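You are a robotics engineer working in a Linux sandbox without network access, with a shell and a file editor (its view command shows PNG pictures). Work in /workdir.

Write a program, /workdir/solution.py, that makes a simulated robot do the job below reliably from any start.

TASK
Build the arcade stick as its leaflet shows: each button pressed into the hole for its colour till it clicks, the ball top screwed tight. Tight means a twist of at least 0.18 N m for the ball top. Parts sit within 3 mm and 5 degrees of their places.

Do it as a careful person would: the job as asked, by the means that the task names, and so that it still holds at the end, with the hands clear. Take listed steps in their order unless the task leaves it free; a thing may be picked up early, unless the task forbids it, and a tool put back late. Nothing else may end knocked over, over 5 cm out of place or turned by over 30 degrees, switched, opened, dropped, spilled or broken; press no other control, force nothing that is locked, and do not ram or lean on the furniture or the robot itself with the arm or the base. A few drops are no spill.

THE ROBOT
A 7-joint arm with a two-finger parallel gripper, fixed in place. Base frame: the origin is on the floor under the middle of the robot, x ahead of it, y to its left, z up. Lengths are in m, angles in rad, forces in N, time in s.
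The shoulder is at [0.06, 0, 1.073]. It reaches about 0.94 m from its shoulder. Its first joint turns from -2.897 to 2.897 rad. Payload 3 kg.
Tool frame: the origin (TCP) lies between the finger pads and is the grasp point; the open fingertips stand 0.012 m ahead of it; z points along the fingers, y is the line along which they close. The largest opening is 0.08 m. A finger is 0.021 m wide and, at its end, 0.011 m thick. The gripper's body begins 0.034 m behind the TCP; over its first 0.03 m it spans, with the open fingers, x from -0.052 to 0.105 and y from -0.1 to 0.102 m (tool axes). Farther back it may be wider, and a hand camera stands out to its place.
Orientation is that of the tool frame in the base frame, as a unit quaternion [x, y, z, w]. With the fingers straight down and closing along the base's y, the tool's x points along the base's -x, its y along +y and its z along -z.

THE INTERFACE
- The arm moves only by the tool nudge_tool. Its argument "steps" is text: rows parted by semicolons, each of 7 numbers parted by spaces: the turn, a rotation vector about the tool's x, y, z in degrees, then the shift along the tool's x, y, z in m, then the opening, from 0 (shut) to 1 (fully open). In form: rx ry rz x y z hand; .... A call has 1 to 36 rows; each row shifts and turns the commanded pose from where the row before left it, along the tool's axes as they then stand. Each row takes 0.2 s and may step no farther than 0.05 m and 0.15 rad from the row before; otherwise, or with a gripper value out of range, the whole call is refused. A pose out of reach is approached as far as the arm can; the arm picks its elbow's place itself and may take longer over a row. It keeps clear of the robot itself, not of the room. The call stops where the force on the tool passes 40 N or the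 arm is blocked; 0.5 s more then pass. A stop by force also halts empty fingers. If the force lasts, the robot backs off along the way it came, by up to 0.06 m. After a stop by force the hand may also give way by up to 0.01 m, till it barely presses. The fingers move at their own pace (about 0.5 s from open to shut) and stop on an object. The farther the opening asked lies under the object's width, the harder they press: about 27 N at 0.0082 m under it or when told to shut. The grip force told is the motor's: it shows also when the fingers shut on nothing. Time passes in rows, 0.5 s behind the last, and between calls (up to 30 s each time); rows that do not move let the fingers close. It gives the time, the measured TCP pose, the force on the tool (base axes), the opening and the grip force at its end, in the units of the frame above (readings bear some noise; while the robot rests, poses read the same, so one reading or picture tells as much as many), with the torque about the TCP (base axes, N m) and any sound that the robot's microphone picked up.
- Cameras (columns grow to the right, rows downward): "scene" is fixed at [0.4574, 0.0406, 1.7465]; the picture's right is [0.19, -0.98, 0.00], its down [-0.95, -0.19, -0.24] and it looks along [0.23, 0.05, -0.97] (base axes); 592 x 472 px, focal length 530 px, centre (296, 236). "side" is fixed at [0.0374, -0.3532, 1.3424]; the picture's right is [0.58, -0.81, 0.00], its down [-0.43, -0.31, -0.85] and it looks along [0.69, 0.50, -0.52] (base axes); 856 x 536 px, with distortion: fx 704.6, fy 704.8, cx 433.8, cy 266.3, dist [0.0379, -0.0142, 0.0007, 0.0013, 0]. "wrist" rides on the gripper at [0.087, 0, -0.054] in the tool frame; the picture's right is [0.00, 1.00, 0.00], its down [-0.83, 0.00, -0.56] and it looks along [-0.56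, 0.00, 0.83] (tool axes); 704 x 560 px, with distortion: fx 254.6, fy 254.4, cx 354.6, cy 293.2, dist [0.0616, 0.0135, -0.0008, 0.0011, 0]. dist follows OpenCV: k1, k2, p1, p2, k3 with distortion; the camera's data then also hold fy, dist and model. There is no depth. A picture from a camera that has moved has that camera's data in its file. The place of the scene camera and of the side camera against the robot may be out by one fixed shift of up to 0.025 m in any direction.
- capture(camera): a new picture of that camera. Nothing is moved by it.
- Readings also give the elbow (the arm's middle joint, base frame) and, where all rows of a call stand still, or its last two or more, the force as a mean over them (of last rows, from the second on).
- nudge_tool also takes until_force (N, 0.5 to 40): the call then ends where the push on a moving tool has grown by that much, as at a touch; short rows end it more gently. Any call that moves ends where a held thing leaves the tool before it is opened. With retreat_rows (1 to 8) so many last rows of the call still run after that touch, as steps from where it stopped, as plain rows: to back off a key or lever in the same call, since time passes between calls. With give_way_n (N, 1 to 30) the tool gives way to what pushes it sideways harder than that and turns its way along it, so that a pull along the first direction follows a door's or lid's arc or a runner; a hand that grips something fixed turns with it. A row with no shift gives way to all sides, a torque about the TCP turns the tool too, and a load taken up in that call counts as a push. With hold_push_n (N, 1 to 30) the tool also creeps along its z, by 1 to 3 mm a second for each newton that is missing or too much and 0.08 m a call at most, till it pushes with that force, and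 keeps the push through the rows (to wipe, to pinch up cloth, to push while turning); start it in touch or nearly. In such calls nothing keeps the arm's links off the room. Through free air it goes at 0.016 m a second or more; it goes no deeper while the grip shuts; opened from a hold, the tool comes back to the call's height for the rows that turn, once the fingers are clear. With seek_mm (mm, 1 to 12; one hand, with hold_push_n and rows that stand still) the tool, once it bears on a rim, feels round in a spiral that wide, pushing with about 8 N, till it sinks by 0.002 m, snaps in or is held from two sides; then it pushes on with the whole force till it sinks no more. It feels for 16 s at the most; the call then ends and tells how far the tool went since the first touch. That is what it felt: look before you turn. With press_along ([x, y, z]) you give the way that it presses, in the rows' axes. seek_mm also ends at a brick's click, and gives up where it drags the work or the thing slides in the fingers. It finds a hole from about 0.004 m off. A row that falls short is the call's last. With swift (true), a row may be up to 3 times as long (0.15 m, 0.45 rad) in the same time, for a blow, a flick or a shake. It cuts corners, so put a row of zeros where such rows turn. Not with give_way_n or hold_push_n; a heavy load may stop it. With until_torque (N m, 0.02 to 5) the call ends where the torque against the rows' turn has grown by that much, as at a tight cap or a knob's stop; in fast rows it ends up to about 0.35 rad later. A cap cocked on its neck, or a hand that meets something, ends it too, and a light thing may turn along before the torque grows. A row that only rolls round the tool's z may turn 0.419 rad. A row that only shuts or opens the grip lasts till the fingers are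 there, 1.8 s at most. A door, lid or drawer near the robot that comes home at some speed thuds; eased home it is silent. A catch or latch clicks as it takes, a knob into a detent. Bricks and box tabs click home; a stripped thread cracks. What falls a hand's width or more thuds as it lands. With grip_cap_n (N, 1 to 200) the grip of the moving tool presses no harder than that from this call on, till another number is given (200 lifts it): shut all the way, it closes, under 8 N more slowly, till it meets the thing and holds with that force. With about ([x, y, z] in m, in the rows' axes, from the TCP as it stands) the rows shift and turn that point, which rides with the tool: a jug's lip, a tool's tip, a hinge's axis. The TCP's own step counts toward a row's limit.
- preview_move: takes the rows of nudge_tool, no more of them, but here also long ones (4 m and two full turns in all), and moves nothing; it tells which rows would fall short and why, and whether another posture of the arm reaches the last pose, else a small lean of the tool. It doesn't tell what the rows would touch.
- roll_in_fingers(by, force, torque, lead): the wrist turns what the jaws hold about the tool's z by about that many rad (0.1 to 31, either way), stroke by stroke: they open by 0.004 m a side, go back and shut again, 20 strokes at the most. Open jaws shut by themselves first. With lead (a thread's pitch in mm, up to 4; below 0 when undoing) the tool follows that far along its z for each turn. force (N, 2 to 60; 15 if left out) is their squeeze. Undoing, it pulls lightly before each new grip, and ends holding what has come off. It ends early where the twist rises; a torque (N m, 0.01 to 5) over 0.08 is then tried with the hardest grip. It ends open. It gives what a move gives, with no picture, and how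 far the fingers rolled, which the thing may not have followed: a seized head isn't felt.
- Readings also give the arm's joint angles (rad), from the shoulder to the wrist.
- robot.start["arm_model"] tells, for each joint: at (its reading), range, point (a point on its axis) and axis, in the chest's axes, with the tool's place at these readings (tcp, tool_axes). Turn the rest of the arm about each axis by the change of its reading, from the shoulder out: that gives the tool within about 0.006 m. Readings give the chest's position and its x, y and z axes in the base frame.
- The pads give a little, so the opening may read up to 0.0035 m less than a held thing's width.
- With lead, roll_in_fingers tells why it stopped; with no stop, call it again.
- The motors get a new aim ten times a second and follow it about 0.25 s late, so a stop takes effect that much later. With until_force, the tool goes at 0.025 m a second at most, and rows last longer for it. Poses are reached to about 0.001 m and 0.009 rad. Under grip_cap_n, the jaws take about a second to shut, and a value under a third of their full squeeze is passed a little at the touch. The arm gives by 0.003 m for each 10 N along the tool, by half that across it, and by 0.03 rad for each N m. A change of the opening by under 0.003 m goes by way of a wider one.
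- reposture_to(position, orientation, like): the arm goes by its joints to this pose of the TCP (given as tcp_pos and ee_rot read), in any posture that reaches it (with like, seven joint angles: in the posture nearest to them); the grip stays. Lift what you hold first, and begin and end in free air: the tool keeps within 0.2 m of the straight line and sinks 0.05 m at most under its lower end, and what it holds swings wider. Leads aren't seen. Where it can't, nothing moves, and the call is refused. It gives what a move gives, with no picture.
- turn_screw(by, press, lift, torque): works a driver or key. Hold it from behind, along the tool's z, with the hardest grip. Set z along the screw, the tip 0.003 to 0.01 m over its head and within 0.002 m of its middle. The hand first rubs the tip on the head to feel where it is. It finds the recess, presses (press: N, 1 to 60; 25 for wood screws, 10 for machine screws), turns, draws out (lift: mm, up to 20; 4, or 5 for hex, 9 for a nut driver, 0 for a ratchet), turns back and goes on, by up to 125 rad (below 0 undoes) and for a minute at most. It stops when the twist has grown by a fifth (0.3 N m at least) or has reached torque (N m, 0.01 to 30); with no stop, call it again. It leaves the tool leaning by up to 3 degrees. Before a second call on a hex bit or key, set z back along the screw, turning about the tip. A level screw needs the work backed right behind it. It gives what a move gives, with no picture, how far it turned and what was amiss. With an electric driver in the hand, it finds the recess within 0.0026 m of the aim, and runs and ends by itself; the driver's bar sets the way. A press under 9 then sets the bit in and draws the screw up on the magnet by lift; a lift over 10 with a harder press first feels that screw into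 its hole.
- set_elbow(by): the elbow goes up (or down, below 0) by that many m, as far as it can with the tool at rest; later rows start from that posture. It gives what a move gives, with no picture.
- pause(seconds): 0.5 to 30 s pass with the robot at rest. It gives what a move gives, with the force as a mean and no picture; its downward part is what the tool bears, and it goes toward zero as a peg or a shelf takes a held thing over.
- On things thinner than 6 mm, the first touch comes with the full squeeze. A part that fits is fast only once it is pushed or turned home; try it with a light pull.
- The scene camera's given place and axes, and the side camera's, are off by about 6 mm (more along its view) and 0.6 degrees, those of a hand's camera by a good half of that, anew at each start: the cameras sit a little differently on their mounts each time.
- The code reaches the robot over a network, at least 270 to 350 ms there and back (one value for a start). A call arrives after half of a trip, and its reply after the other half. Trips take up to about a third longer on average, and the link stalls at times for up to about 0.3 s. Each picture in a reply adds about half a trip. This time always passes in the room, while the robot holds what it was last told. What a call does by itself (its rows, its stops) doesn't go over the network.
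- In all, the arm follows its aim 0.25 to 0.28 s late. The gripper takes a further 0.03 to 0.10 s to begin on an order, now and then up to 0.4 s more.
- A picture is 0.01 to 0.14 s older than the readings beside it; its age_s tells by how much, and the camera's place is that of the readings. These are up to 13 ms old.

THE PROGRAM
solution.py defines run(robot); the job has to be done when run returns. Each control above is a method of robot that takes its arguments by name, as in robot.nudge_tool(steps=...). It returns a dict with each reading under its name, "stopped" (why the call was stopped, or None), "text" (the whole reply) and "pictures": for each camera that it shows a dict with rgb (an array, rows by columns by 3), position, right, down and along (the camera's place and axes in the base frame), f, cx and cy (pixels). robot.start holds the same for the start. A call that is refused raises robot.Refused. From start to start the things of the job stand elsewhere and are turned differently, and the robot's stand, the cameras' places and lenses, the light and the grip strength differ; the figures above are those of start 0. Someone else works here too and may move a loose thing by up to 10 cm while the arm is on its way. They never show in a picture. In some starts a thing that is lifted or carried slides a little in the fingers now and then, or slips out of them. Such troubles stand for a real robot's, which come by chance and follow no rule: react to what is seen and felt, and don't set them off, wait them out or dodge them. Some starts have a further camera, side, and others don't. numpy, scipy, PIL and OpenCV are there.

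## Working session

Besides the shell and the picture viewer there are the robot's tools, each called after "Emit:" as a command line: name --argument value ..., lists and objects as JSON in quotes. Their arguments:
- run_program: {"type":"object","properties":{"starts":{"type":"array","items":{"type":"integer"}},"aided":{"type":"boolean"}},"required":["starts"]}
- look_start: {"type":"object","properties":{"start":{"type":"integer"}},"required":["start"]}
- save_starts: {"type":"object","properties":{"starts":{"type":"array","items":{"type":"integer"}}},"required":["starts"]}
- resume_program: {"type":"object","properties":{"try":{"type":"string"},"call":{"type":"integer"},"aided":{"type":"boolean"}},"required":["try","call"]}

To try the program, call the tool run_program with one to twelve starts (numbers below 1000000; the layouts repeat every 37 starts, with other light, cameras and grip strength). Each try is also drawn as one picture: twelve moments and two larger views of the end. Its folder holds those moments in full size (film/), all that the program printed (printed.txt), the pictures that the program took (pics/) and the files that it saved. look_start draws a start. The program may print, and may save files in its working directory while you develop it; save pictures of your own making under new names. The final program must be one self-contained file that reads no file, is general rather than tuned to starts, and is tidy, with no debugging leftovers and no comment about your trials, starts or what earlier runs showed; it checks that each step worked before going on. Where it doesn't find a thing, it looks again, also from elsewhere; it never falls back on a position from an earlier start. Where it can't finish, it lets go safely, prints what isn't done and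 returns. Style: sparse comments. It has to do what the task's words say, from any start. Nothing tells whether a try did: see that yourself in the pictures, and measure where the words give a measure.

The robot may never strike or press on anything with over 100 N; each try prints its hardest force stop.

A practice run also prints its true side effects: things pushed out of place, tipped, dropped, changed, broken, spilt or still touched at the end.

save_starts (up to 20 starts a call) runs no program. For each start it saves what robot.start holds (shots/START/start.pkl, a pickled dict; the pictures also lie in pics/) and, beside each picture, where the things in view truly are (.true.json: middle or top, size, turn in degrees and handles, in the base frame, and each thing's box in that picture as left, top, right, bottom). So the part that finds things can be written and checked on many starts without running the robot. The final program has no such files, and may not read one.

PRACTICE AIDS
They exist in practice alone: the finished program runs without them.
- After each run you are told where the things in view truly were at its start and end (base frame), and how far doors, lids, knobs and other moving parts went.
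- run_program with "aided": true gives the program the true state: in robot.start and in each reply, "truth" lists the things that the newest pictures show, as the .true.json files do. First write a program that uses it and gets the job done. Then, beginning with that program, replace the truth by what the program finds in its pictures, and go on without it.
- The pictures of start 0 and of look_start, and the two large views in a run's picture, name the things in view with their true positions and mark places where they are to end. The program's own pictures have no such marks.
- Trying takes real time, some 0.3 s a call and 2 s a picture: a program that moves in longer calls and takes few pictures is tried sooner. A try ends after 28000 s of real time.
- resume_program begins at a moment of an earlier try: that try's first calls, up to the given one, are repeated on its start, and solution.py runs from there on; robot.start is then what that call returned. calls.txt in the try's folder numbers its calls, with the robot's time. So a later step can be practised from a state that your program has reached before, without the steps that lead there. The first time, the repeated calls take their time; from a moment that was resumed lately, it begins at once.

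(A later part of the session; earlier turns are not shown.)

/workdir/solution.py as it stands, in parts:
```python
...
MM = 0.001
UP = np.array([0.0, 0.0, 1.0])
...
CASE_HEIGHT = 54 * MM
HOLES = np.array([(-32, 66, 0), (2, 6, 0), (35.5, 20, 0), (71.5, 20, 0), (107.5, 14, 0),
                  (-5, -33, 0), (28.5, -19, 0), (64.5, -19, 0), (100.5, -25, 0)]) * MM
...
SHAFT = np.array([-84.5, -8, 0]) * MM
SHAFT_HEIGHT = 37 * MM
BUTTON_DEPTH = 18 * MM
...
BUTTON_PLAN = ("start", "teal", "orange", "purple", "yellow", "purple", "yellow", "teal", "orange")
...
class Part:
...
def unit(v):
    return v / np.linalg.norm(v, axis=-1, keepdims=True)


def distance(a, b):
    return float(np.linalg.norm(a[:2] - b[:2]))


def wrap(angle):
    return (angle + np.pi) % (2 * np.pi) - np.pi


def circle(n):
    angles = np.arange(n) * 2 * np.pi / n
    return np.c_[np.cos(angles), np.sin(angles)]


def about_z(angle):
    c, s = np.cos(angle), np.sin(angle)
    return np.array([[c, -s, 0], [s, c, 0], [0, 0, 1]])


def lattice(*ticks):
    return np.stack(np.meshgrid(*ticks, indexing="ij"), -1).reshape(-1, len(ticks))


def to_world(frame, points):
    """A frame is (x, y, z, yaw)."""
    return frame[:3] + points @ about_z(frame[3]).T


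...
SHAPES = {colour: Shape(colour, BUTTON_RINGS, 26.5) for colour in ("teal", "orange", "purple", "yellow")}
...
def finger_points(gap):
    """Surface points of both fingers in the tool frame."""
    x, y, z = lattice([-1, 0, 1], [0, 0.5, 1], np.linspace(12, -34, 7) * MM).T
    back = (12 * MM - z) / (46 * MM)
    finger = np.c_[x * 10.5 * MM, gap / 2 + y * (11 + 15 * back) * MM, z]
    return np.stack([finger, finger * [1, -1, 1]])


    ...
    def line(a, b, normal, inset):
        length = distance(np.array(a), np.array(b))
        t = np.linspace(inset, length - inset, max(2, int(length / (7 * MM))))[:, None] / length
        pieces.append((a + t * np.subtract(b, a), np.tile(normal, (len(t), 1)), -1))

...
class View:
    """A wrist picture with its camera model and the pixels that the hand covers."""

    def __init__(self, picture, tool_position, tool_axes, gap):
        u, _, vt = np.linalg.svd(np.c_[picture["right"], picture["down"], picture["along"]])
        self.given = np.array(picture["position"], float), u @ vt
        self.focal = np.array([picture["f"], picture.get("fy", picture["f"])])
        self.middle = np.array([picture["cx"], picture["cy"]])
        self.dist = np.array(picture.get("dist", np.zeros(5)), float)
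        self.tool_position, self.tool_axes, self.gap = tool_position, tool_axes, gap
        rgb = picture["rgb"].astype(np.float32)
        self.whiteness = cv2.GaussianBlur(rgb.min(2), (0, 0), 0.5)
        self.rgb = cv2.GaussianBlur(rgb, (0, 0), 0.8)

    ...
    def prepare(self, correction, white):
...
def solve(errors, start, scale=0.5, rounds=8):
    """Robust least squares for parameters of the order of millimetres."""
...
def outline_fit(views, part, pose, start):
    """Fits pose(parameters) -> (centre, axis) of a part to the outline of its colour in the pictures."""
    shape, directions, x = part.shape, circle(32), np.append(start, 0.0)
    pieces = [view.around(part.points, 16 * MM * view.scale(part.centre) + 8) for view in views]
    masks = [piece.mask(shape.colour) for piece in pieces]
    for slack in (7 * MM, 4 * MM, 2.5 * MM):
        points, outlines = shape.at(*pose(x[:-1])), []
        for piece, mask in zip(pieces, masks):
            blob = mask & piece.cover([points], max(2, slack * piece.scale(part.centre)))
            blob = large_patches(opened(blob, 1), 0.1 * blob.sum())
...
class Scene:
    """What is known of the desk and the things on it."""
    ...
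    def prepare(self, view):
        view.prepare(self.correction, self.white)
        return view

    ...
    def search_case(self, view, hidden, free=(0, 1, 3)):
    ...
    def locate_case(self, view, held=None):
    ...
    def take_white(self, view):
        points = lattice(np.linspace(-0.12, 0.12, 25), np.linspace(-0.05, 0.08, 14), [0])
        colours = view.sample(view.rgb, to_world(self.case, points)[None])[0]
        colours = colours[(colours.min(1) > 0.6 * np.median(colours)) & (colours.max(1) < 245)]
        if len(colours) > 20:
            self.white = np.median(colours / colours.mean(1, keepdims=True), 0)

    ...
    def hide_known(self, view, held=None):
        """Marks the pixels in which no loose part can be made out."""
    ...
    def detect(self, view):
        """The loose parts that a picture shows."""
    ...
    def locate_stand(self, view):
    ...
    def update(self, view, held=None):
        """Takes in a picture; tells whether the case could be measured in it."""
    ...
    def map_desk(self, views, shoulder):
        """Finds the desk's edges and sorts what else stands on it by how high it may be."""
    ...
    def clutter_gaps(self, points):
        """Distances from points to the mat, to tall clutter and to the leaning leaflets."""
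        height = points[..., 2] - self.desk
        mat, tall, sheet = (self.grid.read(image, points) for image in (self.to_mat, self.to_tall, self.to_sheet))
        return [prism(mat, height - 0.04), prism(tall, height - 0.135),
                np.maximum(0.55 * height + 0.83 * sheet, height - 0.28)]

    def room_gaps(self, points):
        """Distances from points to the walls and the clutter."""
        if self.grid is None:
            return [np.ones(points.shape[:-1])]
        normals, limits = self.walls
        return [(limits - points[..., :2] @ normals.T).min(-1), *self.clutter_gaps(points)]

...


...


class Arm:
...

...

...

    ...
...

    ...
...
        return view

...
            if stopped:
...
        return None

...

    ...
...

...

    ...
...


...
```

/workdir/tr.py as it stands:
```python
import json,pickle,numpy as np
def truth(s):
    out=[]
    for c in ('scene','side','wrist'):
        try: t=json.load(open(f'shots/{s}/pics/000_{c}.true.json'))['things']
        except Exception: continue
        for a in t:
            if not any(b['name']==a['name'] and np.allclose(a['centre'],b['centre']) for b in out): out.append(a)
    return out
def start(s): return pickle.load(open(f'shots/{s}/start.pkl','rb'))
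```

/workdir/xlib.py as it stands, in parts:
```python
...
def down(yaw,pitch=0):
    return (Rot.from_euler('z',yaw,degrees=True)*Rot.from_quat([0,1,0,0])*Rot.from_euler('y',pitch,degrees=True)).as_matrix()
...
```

```bash
cd /workdir; cat > src/b_arm.py <<'E'


def tool_axes(poses):
    """Rotation matrices of poses; a pitch above zero lifts the camera's side of the hand."""
    yaw, pitch = poses[..., 3], poses[..., 4:]
    ahead = np.stack([np.cos(yaw), np.sin(yaw), np.zeros_like(yaw)], -1)
    return np.stack([np.sin(pitch) * UP - np.cos(pitch) * ahead, np.cross(UP, ahead),
                     -np.cos(pitch) * UP - np.sin(pitch) * ahead], -1)


def raised(pose, by):
    return pose + by * np.eye(5)[2]


def at_height(poses, z):
    poses = np.array(poses, float)
    poses[..., 2] = z
    return poses


def hand_points(gap):
    """Surface points of the fingers, the palm, the camera on its stalk and the box opposite."""
    across = np.linspace(-102, 102, 19)
    pieces = [lattice([-22, -11, 0, 11, 22], across, [-34]), lattice([-32, 32], across[::2], [-65, -100]),
              lattice([-53, -35], [-24, -8, 8, 24], [-47, -85]), lattice([45, 60], [0], [-65]),
              lattice([72, 88, 105], [-16, 0, 16], [-48, -78])]
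    return np.concatenate([np.concatenate(pieces) * MM, *finger_points(gap)])


class Arm:
    """Moves the tool, and foresees how the joints will follow it."""

    def __init__(self, robot):
        self.robot, self.heard, self.mounts = robot, "", []
        start, model = robot.start, robot.start["arm_model"]
        chest, axes = np.array(start["chest position"]), np.array(start["chest axes"])
        self.rest, self.limits = np.array(model["at"]), np.array(model["range"])
        self.pivots, self.pivot_axes = chest + model["point"] @ axes, unit(model["axis"] @ axes)
        self.rest_tool = chest + model["tcp"] @ axes, (model["tool_axes"] @ axes).T
        self.shoulder = self.pivots[0]
        self.read(start)
        self.gap = self.width

    def read(self, reply):
        self.position, self.axes = np.array(reply["tcp_pos"]), Rotation.from_quat(reply["ee_rot"]).as_matrix()
        self.joints, self.width = np.array(reply["joint angles"]), reply["grip_width"]
        self.force = np.array(reply["ft_force"])
        self.heard += "".join(line for line in reply["text"].splitlines() if line.startswith("heard"))
        return reply["stopped"]

    def bearing(self, poses):
        return np.arctan2(poses[..., 1] - self.shoulder[1], poses[..., 0] - self.shoulder[0])

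    def unwound(self, poses):
        """The poses with the yaws at which the wrist's last joint reaches them."""
        poses = np.array(poses, float)
        middle = self.bearing(poses) - self.limits[6].mean()
        poses[..., 3] = middle + wrap(poses[..., 3] - middle)
        return poses

    @property
    def pose(self):
        yaw, middle = np.arctan2(-self.axes[0, 1], self.axes[1, 1]), self.bearing(self.position) - self.joints[6]
        return np.r_[self.position, middle + wrap(yaw - middle), np.arcsin(self.axes[2, 0])]

    def capture(self):
        """A wrist picture. The camera's place is read more finely than the tool's, so it renews that too."""
        picture = self.robot.capture(camera="wrist")["pictures"]["wrist"]
        view = View(picture, self.position, self.axes, self.width)
        position, axes = view.given
        self.mounts.append(axes.T @ np.c_[self.axes, self.position - position])
        mount = np.mean(self.mounts, 0)
        self.axes = view.tool_axes = Rotation.from_matrix(axes @ mount[:, :3]).as_matrix()
        self.position = view.tool_position = position + axes @ mount[:, 3]
        return view

    def follow(self, poses, **options):
        """Takes one row to each pose; gives the reason if it was stopped."""
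        for first in range(0, len(poses), 34):
            position, axes, rows = self.position, self.axes, []
            for pose in poses[first:first + 34]:
                turned = tool_axes(pose)
                turn = Rotation.from_matrix(axes.T @ turned).as_rotvec(degrees=True)
                rows.append([*turn, *(pose[:3] - position) @ axes])
                position, axes = pose[:3], turned
            stopped = self.nudge(rows + [[0] * 6] * 2, **options)
            if stopped:
                return stopped
        return None

    def nudge(self, rows, **options):
        steps = ";".join(" ".join(f"{value:.6f}" for value in (*row, min(self.gap / 0.08, 1))) for row in rows)
        return self.read(self.robot.nudge_tool(steps=steps, **options))

    def move(self, *waypoints, step=0.03, **options):
        poses, last = [], self.pose
        for goal in waypoints:
            change = goal - last
            rows = max(np.linalg.norm(change[:3]) / step, np.linalg.norm(change[3:]) / 0.11)
            if rows > 0.02 or goal is waypoints[-1]:
                poses += list(np.linspace(last, goal, int(np.ceil(rows)) + 1 + (rows == 0))[1:])
                last = goal
        return self.follow(poses, **options)

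    def grip(self, gap):
        self.gap = gap
        self.nudge([[0] * 6] * 2)

    def chain(self, joints):
        """The pivots, their axes and the tool's place for each row of joint angles."""
        turn, shift, pivots, axes = np.tile(np.eye(3), (len(joints), 1, 1)), np.zeros((len(joints), 3)), [], []
        for pivot, axis, angles in zip(self.pivots, self.pivot_axes, (joints - self.rest).T):
            pivots.append(turn @ pivot + shift)
            axes.append(turn @ axis)
            turn = turn @ Rotation.from_rotvec(angles[:, None] * axis).as_matrix()
            shift = pivots[-1] - turn @ pivot
        return np.stack(pivots, 1), np.stack(axes, 1), turn @ self.rest_tool[0] + shift, turn @ self.rest_tool[1]

    def foresee(self, paths):
        """For each path of poses: whether the joints can follow it, and the balls that hold the wrist on the way."""
        joints, able, balls = np.tile(self.joints, (len(paths), 1)), np.ones(len(paths), bool), []
        allowed = np.minimum(self.limits[:, 0] + 0.06, self.joints), np.maximum(self.limits[:, 1] - 0.06, self.joints)
        for poses in paths.transpose(1, 0, 2):
            for _ in range(3):
                pivots, axes, position, turn = self.chain(joints)
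                error = np.c_[poses[:, :3] - position,
                              Rotation.from_matrix(tool_axes(poses) @ turn.transpose(0, 2, 1)).as_rotvec()]
                rates = np.concatenate([np.cross(axes, position[:, None] - pivots), axes], 2)
                pull = np.linalg.solve(rates.transpose(0, 2, 1) @ rates + 1e-5 * np.eye(6), error[..., None])
                joints = joints + np.clip((rates @ pull)[..., 0], -0.5, 0.5)
            able &= (np.abs(error).max(1) < 2 * MM) & ((joints >= allowed[0]) & (joints <= allowed[1])).all(1)
            wrist, forearm, side = pivots[:, 4], axes[:, 4], axes[:, 5]
            balls.append([wrist, wrist + 0.075 * side, wrist + 0.075 * side - 0.09 * forearm, wrist - 0.18 * forearm]
                         + [position - back * turn[..., 2] for back in (0.135, 0.18, 0.225)])
        return able, np.transpose(balls, (2, 0, 1, 3)), joints

    def is_twisted(self):
        return abs(self.joints[2]) > 0.8

    def untwist(self):
        """Brings the elbow back over the line from the shoulder to the wrist."""
        bearing = self.bearing(self.position)
        upright = [bearing, -0.2, 0, self.joints[3], 0, 1.1, bearing - self.pose[3]]
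        self.read(self.robot.reposture_to(position=self.position.tolist(), like=[float(q) for q in upright],
                                          orientation=Rotation.from_matrix(self.axes).as_quat().tolist()))
E
cat > src/c_job.py <<'E'


class Failed(Exception):
    """The job cannot be finished."""


class Setback(Exception):
    """A step went wrong and is to be begun again."""


CRUISE = 0.14
WRIST_RADIUS = 0.056
WANTED_GAP = 8 * MM
YAWS = np.radians(np.arange(0, 360, 7.5))
PITCHES = np.radians(np.arange(-30, 50, 5))


class Builder:
    def __init__(self, robot):
        self.robot, self.arm, self.scene = robot, Arm(robot), Scene()
        self.held = None  # a Part in the tool's frame
        self.held_width = 0.0

    # Looking and moving

    def carried(self):
        if self.held is None:
            return None
        return Part(self.held.kind, self.arm.position + self.arm.axes @ self.held.centre, self.arm.axes @ self.held.axis)

    def look(self):
        return self.scene.prepare(self.arm.capture())

    def observe(self):
        view = self.look()
        view.case_seen = self.scene.update(view, self.carried())
        return view

    def polar(self, bearing, radius, height, spin=0.0, pitch=0.0):
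        x, y = self.arm.shoulder[:2] + radius * about_z(bearing)[:2, 0]
        return np.array([x, y, self.scene.desk + height, bearing + spin, pitch])

    def hub(self):
        return self.polar(self.arm.bearing(self.scene.case), 0.42, 0.2)

    def gaps(self, poses, gap, but=None):
        points = poses[:, None, :3] + hand_points(gap) @ tool_axes(poses).transpose(0, 2, 1)
        return self.scene.gaps(points, but)

    def routes(self, goals, by_hub):
        """Waypoints to each goal: up, across (turning at the hub if asked) and down."""
        here, cruise = np.tile(self.arm.pose, (len(goals), 1)), self.scene.desk + CRUISE
        up, over = (at_height(poses, np.maximum(poses[:, 2], cruise)) for poses in (here, goals))
        if not by_hub:
            return np.stack([here, up, over, goals], 1)
        hub = self.hub()
        turns = [np.c_[np.tile(hub[:3], (len(goals), 1)), poses[:, 3] - self.arm.bearing(poses) + hub[3], poses[:, 4]]
                 for poses in (here, goals)]
        return np.stack([here, up, *turns, over, goals], 1)

    def plan(self, goals, costs, gap, but=None):
        """The cheapest goal that the arm can get to without touching anything: its index and its route."""
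        goals = self.arm.unwound(goals)
        gaps = self.gaps(goals, gap, but)
        costs = costs + (np.clip(1 - gaps / WANTED_GAP, 0, 1) ** 2).sum(1)
        costs = costs + 0.08 * np.abs(goals[:, 3] - self.arm.bearing(goals) + self.arm.joints[6])
        order = [i for i in np.argsort(costs) if gaps[i].min() > 0]
        for first in range(0, len(order), 60):
            batch, options = order[first:first + 60], []
            for by_hub in (False, True):
                routes = self.routes(goals[batch], by_hub)
                counts = (3, 8, 16, 8, 4) if by_hub else (3, 24, 4)
                paths = np.concatenate([np.linspace(routes[:, k], routes[:, k + 1], n + 1, axis=1)[:, 1:]
                                        for k, n in enumerate(counts)], 1)
                able, balls, _ = self.arm.foresee(paths)
                room = np.min(self.scene.room_gaps(balls)[::3], (0, 3)) - WRIST_RADIUS
                able &= room.min(1) > min(8 * MM, room[:, 0].max())
                options += [(costs[batch[k]] + 0.15 * by_hub + np.clip(1 - room[k, -1] / 0.03, 0, 1) ** 2,
                             batch[k], routes[k], paths[k, 2:-3]) for k in np.flatnonzero(able)]
            for _, index, route, path in sorted(options, key=lambda option: option[0]):
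                across = self.gaps(path, max(gap, self.arm.width)).min(1)
                if across.min() > min(across[0], across[-1], 6 * MM) - MM:
                    return index, route
        raise Setback("no free way")

    def move(self, *waypoints, **options):
        """Moves through free air."""
        stopped = self.arm.move(*waypoints, **options)
        self.check_hold()
        if stopped:
            raise Setback(stopped)

    def feel(self, goal, step, force=4.0):
        """Moves slowly and tells whether something was touched on the way."""
        stopped = self.arm.move(goal, step=step, until_force=force)
        self.check_hold()
        return bool(stopped)

    def check_hold(self):
        if self.held and self.arm.width < 0.5 * self.held_width:
            self.held = None
            raise Setback("the part slipped out of the fingers")

    def travel(self, goals, costs=0.0):
        _, route = self.plan(np.atleast_2d(goals), costs, self.arm.width)
        self.move(*route[1:])

    def is_over(self, goal):
        pose = self.arm.pose
        return distance(pose, goal) < 10 * MM and np.abs(wrap(pose[3:] - goal[3:])).max() < 0.04

    def yaws(self):
        """The yaws to choose from, and a bonus for keeping the present one."""
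        return np.append(YAWS, self.arm.pose[3]), np.append(np.zeros(len(YAWS)), -0.3)

    def untwist(self):
        if self.arm.is_twisted() and not self.held:
            self.travel(raised(self.hub(), 0.08))
            try:
                self.arm.untwist()
            except self.robot.Refused:
                pass

    # Surveying

    def find_case(self):
        scene, camera = self.scene, self.robot.start["pictures"]["scene"]
        middle = self.arm.bearing(camera["position"] + camera["along"] * (scene.desk - camera["position"][2])
                                  / camera["along"][2])
        for turn in np.radians([0, -30, 30, -65, 65]):
            self.swing_to(middle + turn)
            view = self.look()
            case, share, _ = scene.search_case(view, view.hand, (0, 1, 2, 3))
            if share > 0.6:
                scene.case, scene.desk = case, case[2] - CASE_HEIGHT
                return
        raise Failed("the case is nowhere to be seen")

    def swing_to(self, bearing):
        """Goes round the robot, high over the desk."""
        here = self.arm.pose
        start, count = self.arm.bearing(here), int(abs(bearing - self.arm.bearing(here)) / 0.3) + 2
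        self.move(*(self.polar(b, 0.36, 0.44, spin) for b, spin in
                    zip(np.linspace(start, bearing, count), np.linspace(here[3] - start, 0, count))))

    def calibrate(self):
        """Looks at the panel with the hand turned and pitched, which shows how the camera really sits."""
        scene, views, traced = self.scene, [], []
        shots = [(0, 0, 0.30), (0, 0, 0.20), (0, 30, 0.19), (90, 0, 0.17), (170, 0, 0.17), (170, -25, 0.19), (90, 15, 0.2)]
        for spin, pitch, height in shots * 4:
            pose = np.r_[scene.case[:2], scene.desk + height, self.arm.bearing(scene.case) + np.radians(spin),
                         np.radians(pitch)]
            pose[:2] -= 0.02 * tool_axes(pose)[:2, 0]
            self.move(pose)
            view = self.look()
            case, share, edges = scene.search_case(view, view.hand, (0, 1, 2, 3))
            if share < 0.6:
                continue
            if distance(case, scene.case) > 0.02 or abs(wrap(case[3] - scene.case[3])) > 0.04:
                views, traced = [], []
            scene.case = case
            scene.take_white(view)
            views, traced = views[1 - len(shots):] + [view], traced[1 - len(shots):] + [edges]
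            if len(views) == len(shots) and scene.calibrate(views, traced):
                return
        raise Failed("the camera could not be calibrated on the case")

    def survey(self):
        """Maps the desk from high up, then finds the loose parts from nearer."""
        scene, views = self.scene, []
        bearing = self.arm.bearing(scene.case)
        self.move(at_height(self.arm.pose, scene.desk + 0.3))
        for turn in np.radians([-25, 0, 25, 0]):
            if len(views) < 3:
                self.swing_to(bearing + turn)
            else:
                self.move(np.r_[scene.case[:2], scene.desk + 0.32, bearing, 0])
            views.append(self.look())
            scene.locate_case(views[-1])
        sightings = []
        scene.locate_stand(views[-1])
        for view in views:
            scene.hide_known(view)
            sightings += scene.detect(view)
        scene.loose = [p for p in sightings if sum(distance(p.centre, q.centre) < 10 * MM for q in sightings) > 1]
        if not scene.map_desk(views, self.arm.shoulder):
            raise Failed("the desk could not be made out")
        scene.loose = []
        for view in views:
            scene.update(view)

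    def search(self, kind):
        """Looks over the free desk, place by place, till a part of this kind shows."""
        scene = self.scene
        points = scene.grid.points[::4, ::4].reshape(-1, 3)
        reach = np.linalg.norm(points[:, :2] - self.arm.shoulder[:2], axis=1)
        points = points[(scene.grid.read(scene.off_desk, points) < -0.02) & (reach < 0.9)
                        & (np.min(scene.clutter_gaps(points), 0) > 0.02)]
        for spread, spin in ((0.17, 0.0), (0.11, np.pi)):
            unseen = points
            while len(unseen):
                near = np.linalg.norm(unseen[:, None] - unseen, axis=2) < spread
                best = np.argmax(near.sum(1))
                target, unseen = unseen[near[best]].mean(0), unseen[~near[best]]
                if near[best].sum() < 8:
                    break
                if self.view_from_above(target, spread + 0.06, spin) and self.best(kind):
                    return self.best(kind)
        raise Failed(f"no {kind} part can be found")

    def view_from_above(self, target, height, spin):
        offsets = np.r_[[[0, 0]], 0.06 * circle(6), 0.12 * circle(8)]
        choices = lattice(np.arange(len(offsets)), np.radians([-60, 0, 60, 120, 180]), np.radians([0, 30]))
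        shift = offsets[choices[:, 0].astype(int)]
        goals = np.c_[target[:2] + shift, np.full(len(shift), self.scene.desk + height),
                      self.arm.bearing(target) + choices[:, 1], choices[:, 2]]
        try:
            self.travel(goals, 10 * np.linalg.norm(shift, axis=1) + 0.4 * np.abs(choices[:, 1] - spin)
                        + np.abs(choices[:, 2] - spin / 6))
        except Setback:
            return False
        self.observe()
        return True

    def best(self, kind):
        parts = [part for part in self.scene.loose if part.kind == kind]
        return max(parts, key=lambda part: min(part.match, 0.75) - 0.05 * distance(part.centre, self.arm.position),
                   default=None)

    # Picking and placing

    def grasps(self, part):
        """Tool poses that grip a part, with their costs."""
        yaws, bonus = self.yaws()
        choices = lattice(np.arange(len(yaws)), PITCHES)
        which, pitch = choices[:, 0].astype(int), choices[:, 1]
        point = part.centre + (part.shape.grip_height - part.shape.height / 2) * UP
        return np.c_[np.tile(point, (len(pitch), 1)), yaws[which], pitch], bonus[which] + 1.2 * np.abs(pitch)

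    def pick(self, kind):
        """Closes in on a part, looking again at each stage, and lifts it."""
        arm, scene, stage = self.arm, self.scene, 0
        self.untwist()
        for _ in range(10):
            part = self.best(kind) or self.search(kind)
            goals, costs = self.grasps(part)
            gap = 2 * part.shape.radius + 11 * MM
            _, route = self.plan(goals, costs, gap, part)
            goal, arm.gap = route[-1], gap
            if not self.is_over(goal) or stage == 0:
                self.move(*route[1:-1])
                stage = 1
            elif stage == 1 or distance(arm.position, goal) > 4 * MM:
                self.move(at_height(goal, arm.position[2]))
                if self.feel(raised(goal, 0.03), 0.005):
                    raise Setback("something is in the way")
                stage = 2
            else:
                break
            self.observe()
        else:
            raise Setback("the part does not stay in place")
        self.arm.move(at_height(goal, arm.position[2]))
        if self.feel(goal, 0.002):
            raise Setback("the fingers met something")
        arm.grip(0.0)
        if abs(arm.width - 2 * part.shape.radius + 1.5 * MM) > 4 * MM:
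            arm.grip(gap)
            raise Setback("the fingers missed the part")
        scene.loose.remove(part)
        self.look()
        self.held = Part(kind, (part.centre - arm.position) @ arm.axes * [1, 0, 1], part.axis @ arm.axes)
        self.held_width = arm.width
        self.move(at_height(arm.pose, scene.desk + CRUISE))

    def let_go(self, gap):
        self.held = None
        self.arm.grip(gap)

    def holding_at(self, centres, yaws, pitch):
        """Tool poses that bring the held part's centre to these places."""
        poses = np.c_[np.broadcast_to(centres, (len(yaws), 3)), yaws, np.full(len(yaws), pitch)]
        poses[:, :3] -= tool_axes(poses) @ self.held.centre
        return poses

    def insert(self, local, entry, heights):
        """Lowers the held part along an upright line of the case, from its entry height to one of the
        given heights (of its underside over the panel), and lets it go there."""
        arm, scene, stage, misses = self.arm, self.scene, 0, 0
        shape, gap = self.held.shape, self.held_width + 6 * MM
        pitch = np.arctan2(self.held.axis[0], -self.held.axis[2])
        for _ in range(14):
            yaws, bonus = self.yaws()
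            choices = lattice(np.arange(len(yaws)), heights)
            which, height = choices[:, 0].astype(int), choices[:, 1]
            centres = to_world(scene.case, local) + (height[:, None] + shape.height / 2) * UP
            index, route = self.plan(self.holding_at(centres, yaws[which], pitch),
                                     bonus[which] + 150 * (height - min(heights)), gap)
            goal = route[-1]
            hover = raised(goal, entry + 4 * MM - height[index])
            if not self.is_over(goal) or stage == 0:
                self.move(*route[1:-1])
                stage = 1
            elif stage == 1 or distance(arm.position, goal) > 2 * MM:
                self.move(at_height(goal, arm.position[2]))
                if self.feel(hover, 0.005):
                    raise Setback("something is in the way")
                stage = 2
            else:
                aside = np.pad(0.7 * MM * np.sqrt(misses) * about_z(2.4 * misses)[:2, 0], (0, 3))
                self.move(hover + aside)
                touched = self.feel(goal + aside, MM, 3.0)
                sunk = hover[2] - 4 * MM - arm.position[2]
                if not touched or sunk > 3 * MM:
                    self.let_go(gap)
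                    self.move(raised(arm.pose, 0.02), step=0.01)
                    return
                misses += 1
                self.move(hover)
            if not self.observe().case_seen:
                stage = 0
                if arm.position[2] > scene.desk + CRUISE - 0.01:
                    self.view_from_above(scene.case[:3], 0.28, 0.0)
        raise Setback("the part does not go in")

    def press_home(self, hole):
        """Presses a button with the shut fingers till it clicks."""
        arm, scene = self.arm, self.scene
        top = to_world(scene.case, HOLES[hole]) + (SHAPES["teal"].height - BUTTON_DEPTH + 12 * MM) * UP
        yaws, bonus = self.yaws()
        _, route = self.plan(np.c_[np.tile(top + 4 * MM * UP, (len(yaws), 1)), yaws, 0 * yaws], bonus, 0.0)
        goal, arm.gap = raised(route[-1], -4 * MM), 0.0
        self.move(*([] if self.is_over(goal) else route[1:-1]), raised(goal, 0.02))
        self.feel(raised(goal, 8 * MM), 0.002)
        for force in (4, 10, 18, 26):
            if "snap" in arm.heard:
                break
            self.feel(raised(goal, -0.012), MM, force)
            self.move(raised(goal, 6 * MM))
        self.move(raised(goal, 0.02))
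        if "snap" not in arm.heard:
            raise Failed("a button does not click")

    def fit_button(self, hole):
        kind = BUTTON_PLAN[hole]
        self.pick(kind)
        self.arm.heard = ""
        self.insert(HOLES[hole], 0.0, np.array([-11, -9, -7, -5, -3.5]) * MM)
        self.press_home(hole)
        self.scene.placed[hole] = kind, HOLES[hole] + (SHAPES[kind].height / 2 - BUTTON_DEPTH) * UP

    def fit_on_shaft(self, kind, heights):
        self.pick(kind)
        self.insert(SHAFT, SHAFT_HEIGHT, np.array(heights) * MM)
        self.scene.placed[kind] = kind, SHAFT + SHAPES[kind].height / 2 * UP

    def attempt(self, step, *arguments):
        for _ in range(6):
            try:
                return step(*arguments)
            except Setback as setback:
                reason = setback
                print("again:", reason)
                self.recover()
        raise Failed(str(reason))

    def recover(self):
        if self.held:
            raise Failed("still holding")
        self.arm.move(at_height(self.arm.pose, max(self.arm.position[2], self.scene.desk + CRUISE)))
        self.observe()


def run(robot):
    builder = Builder(robot)
    builder.find_case()
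    builder.calibrate()
    builder.survey()
    for hole in range(9):
        builder.attempt(builder.fit_button, hole)
    builder.attempt(builder.fit_on_shaft, "sleeve", [4])
    builder.attempt(builder.fit_on_shaft, "washer", [8, 10, 12, 15, 18])
    builder.recover()
E
cat > src/dbg.py <<'E'


# ---- practice-only tracing
import pickle, time, traceback, sys
np.set_printoptions(suppress=True, precision=1, linewidth=200)
LOG = open('log.txt', 'w'); SHOTS = []
def say(*a): print(*a, file=LOG, flush=True)
class Spy:
    def __init__(s, robot): s.r = robot; s.start = robot.start; s.Refused = robot.Refused; s.truth = None; s.n = 0; s.t = 0
    def __getattr__(s, name):
        f = getattr(s.r, name)
        def call(**k):
            r = f(**k); s.n += 1
            if name == 'capture': s.truth = r.get('truth'); s.pic = r['pictures']['wrist']; return r
            if 'tcp_pos' not in r: return r
            s.t = r['time']
            skip = ('time','tcp_pos','ee_rot','ft_force','moment','grip_width','grip_force','joint angles','elbow','joints allow','chest')
            extra = [l for l in r['text'].split('\n') if not l.startswith(skip)]
            fr = sys._getframe(1); who = []
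            while fr: who.append(fr.f_code.co_name); fr = fr.f_back
            who = [w for w in who if w in vars(Builder) and w != 'attempt'][:3]
            say(s.n, name[:5], '<'.join(who), 't%.0f' % s.t, 'rows', k.get('steps','').count(';')+1, np.array(r['tcp_pos'])*1000, 'F', r['ft_force'], 'w%.1f' % (r['grip_width']*1000), 'q', np.array(r['joint angles']), extra or '', r['stopped'] or '')
            return r
        return call
_look, _observe, _plan, _run = Builder.look, Builder.observe, Builder.plan, run
NAME = {'start':'small','sleeve':'shaft','washer':'dust','ball':'ball'}
def terr(b, p):
    T = [a for a in b.robot.truth or [] if a['name'].startswith(NAME.get(p.kind, 'arcade b'))]
    if not T: return ''
    a = min(T, key=lambda a: np.linalg.norm(p.centre - a['centre'])); return 'err%s tilt%d' % ((p.centre - a['centre'])*1000, a['tilt'])
def look(b):
    v = _look(b); sc = b.scene; fr = sys._getframe(1); who = []
    while fr: who.append(fr.f_code.co_name); fr = fr.f_back
    who = [w for w in who if w in vars(Builder) and w not in ('attempt', 'observe')][:2]
    pic = dict(b.robot.pic); pic['rgb'] = cv2.imencode('.png', pic['rgb'])[1]
    SHOTS.append(dict(pic=pic, p=v.tool_position, R=v.tool_axes, w=v.gap, truth=b.robot.truth, n=b.robot.n, who=who, held=b.held and (b.held.kind, b.held.centre, b.held.axis),
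        state=dict(correction=sc.correction, edge_bias=sc.edge_bias, white=sc.white, desk=sc.desk, case=sc.case, stand=sc.stand, placed=dict(sc.placed))))
    say(b.robot.n, 'LOOK #%d' % (len(SHOTS)-1), who, 'cpu%.0f' % time.process_time(), ('held ' + b.held.kind + ' ' + terr(b, b.carried())) if b.held else '')
    return v
def observe(b):
    v = _observe(b); sc = b.scene
    T = [a for a in b.robot.truth or [] if 'case' in a['name']]
    near = min(sc.loose, key=lambda p: distance(p.centre, b.arm.position), default=None)
    say('    case', v.case_seen, sc.case[:3]*1000, (sc.case[:2]-T[0]['centre'][:2])*1000 if T else '', 'loose', ' '.join(p.kind[:2]+'%d' % (p.match*100)+('L' if p.axis[2] < .9 else '') for p in sc.loose),
        ('| near %s %s %s' % (near.kind, near.centre*1000, terr(b, near))) if near and distance(near.centre, b.arm.position) < .03 else '')
    return v
def plan(b, goals, costs, gap, *a, **k):
    try: i, route = _plan(b, goals, costs, gap, *a, **k)
    except Setback:
        say('    NO PLAN', goals[0], b.gaps(goals, gap, *a, **k).max(0)*1000); raise
    g = route[-1]; say('    plan', g[:3]*1000, 'spin %.0f pitch %.0f' % (np.degrees(g[3]-b.arm.bearing(g)), np.degrees(g[4])), 'legs', len(route), 'gaps', np.minimum(b.gaps(g[None], gap, *a, **k)[0]*1000, 99).astype(int))
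    return i, route
Builder.look, Builder.observe, Builder.plan = look, observe, plan
_init = Builder.__init__
def init(b, robot):
    global B; B = b; _init(b, robot)
Builder.__init__ = init
def run(robot):
    spy = Spy(robot)
    try: _run(spy)
    except Exception: print(traceback.format_exc()[-600:]); say(traceback.format_exc())
    finally:
        print('calls', spy.n, 'pics', len(SHOTS), 'simt', spy.t, 'cpu', round(time.process_time()))
        sc = B.scene
        pickle.dump(SHOTS, open('shots.pkl', 'wb'))
        if sc.grid: pickle.dump({k: getattr(sc, k) for k in ('to_mat','to_tall','to_sheet','off_desk','walls')} | dict(corner=sc.grid.corner), open('map.pkl', 'wb'))
E
cat > build.py <<'E'
import sys
parts=['a_see','b_arm','c_job']+sys.argv[1:]
open('solution.py','w').write(''.join(open(f'src/{p}.py').read() for p in parts))
E
python build.py dbg; python -c "
import ast;ast.parse(open('solution.py').read())
from tr import *
s=start(0); print(s.keys()); print(s['text'][:600])"; wc -l solution.py
```

```text
dict_keys(['stopped', 'text', 'time', 'tcp_pos', 'ee_rot', 'ft_force', 'moment', 'grip_width', 'grip_force', 'joint angles', 'elbow', 'chest position', 'chest axes', 'pictures', 'arm_model'])
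time: 0.0
tcp_pos: [0.356, 0.2783, 1.1023]
ee_rot: [0.0, 1.0, 0.0, 0.0]
ft_force: [-0.6, -0.3, -1.1]
moment: [-0.01, 0.01, 0.01]
grip_width: 0.0801
grip_force: 0.1
joint angles: [0.859, -0.459, -0.093, 2.454, -0.045, 1.145, 0.794]
elbow: [0.0237, -0.0559, 1.3938]
chest position: [-0.0002, 0.0, 1.073]
chest axes: [[1.0, -0.0002, 0.0], [0.0002, 1.0, 0.0], [0.0, 0.0, 1.0]]
1272 solution.py
```

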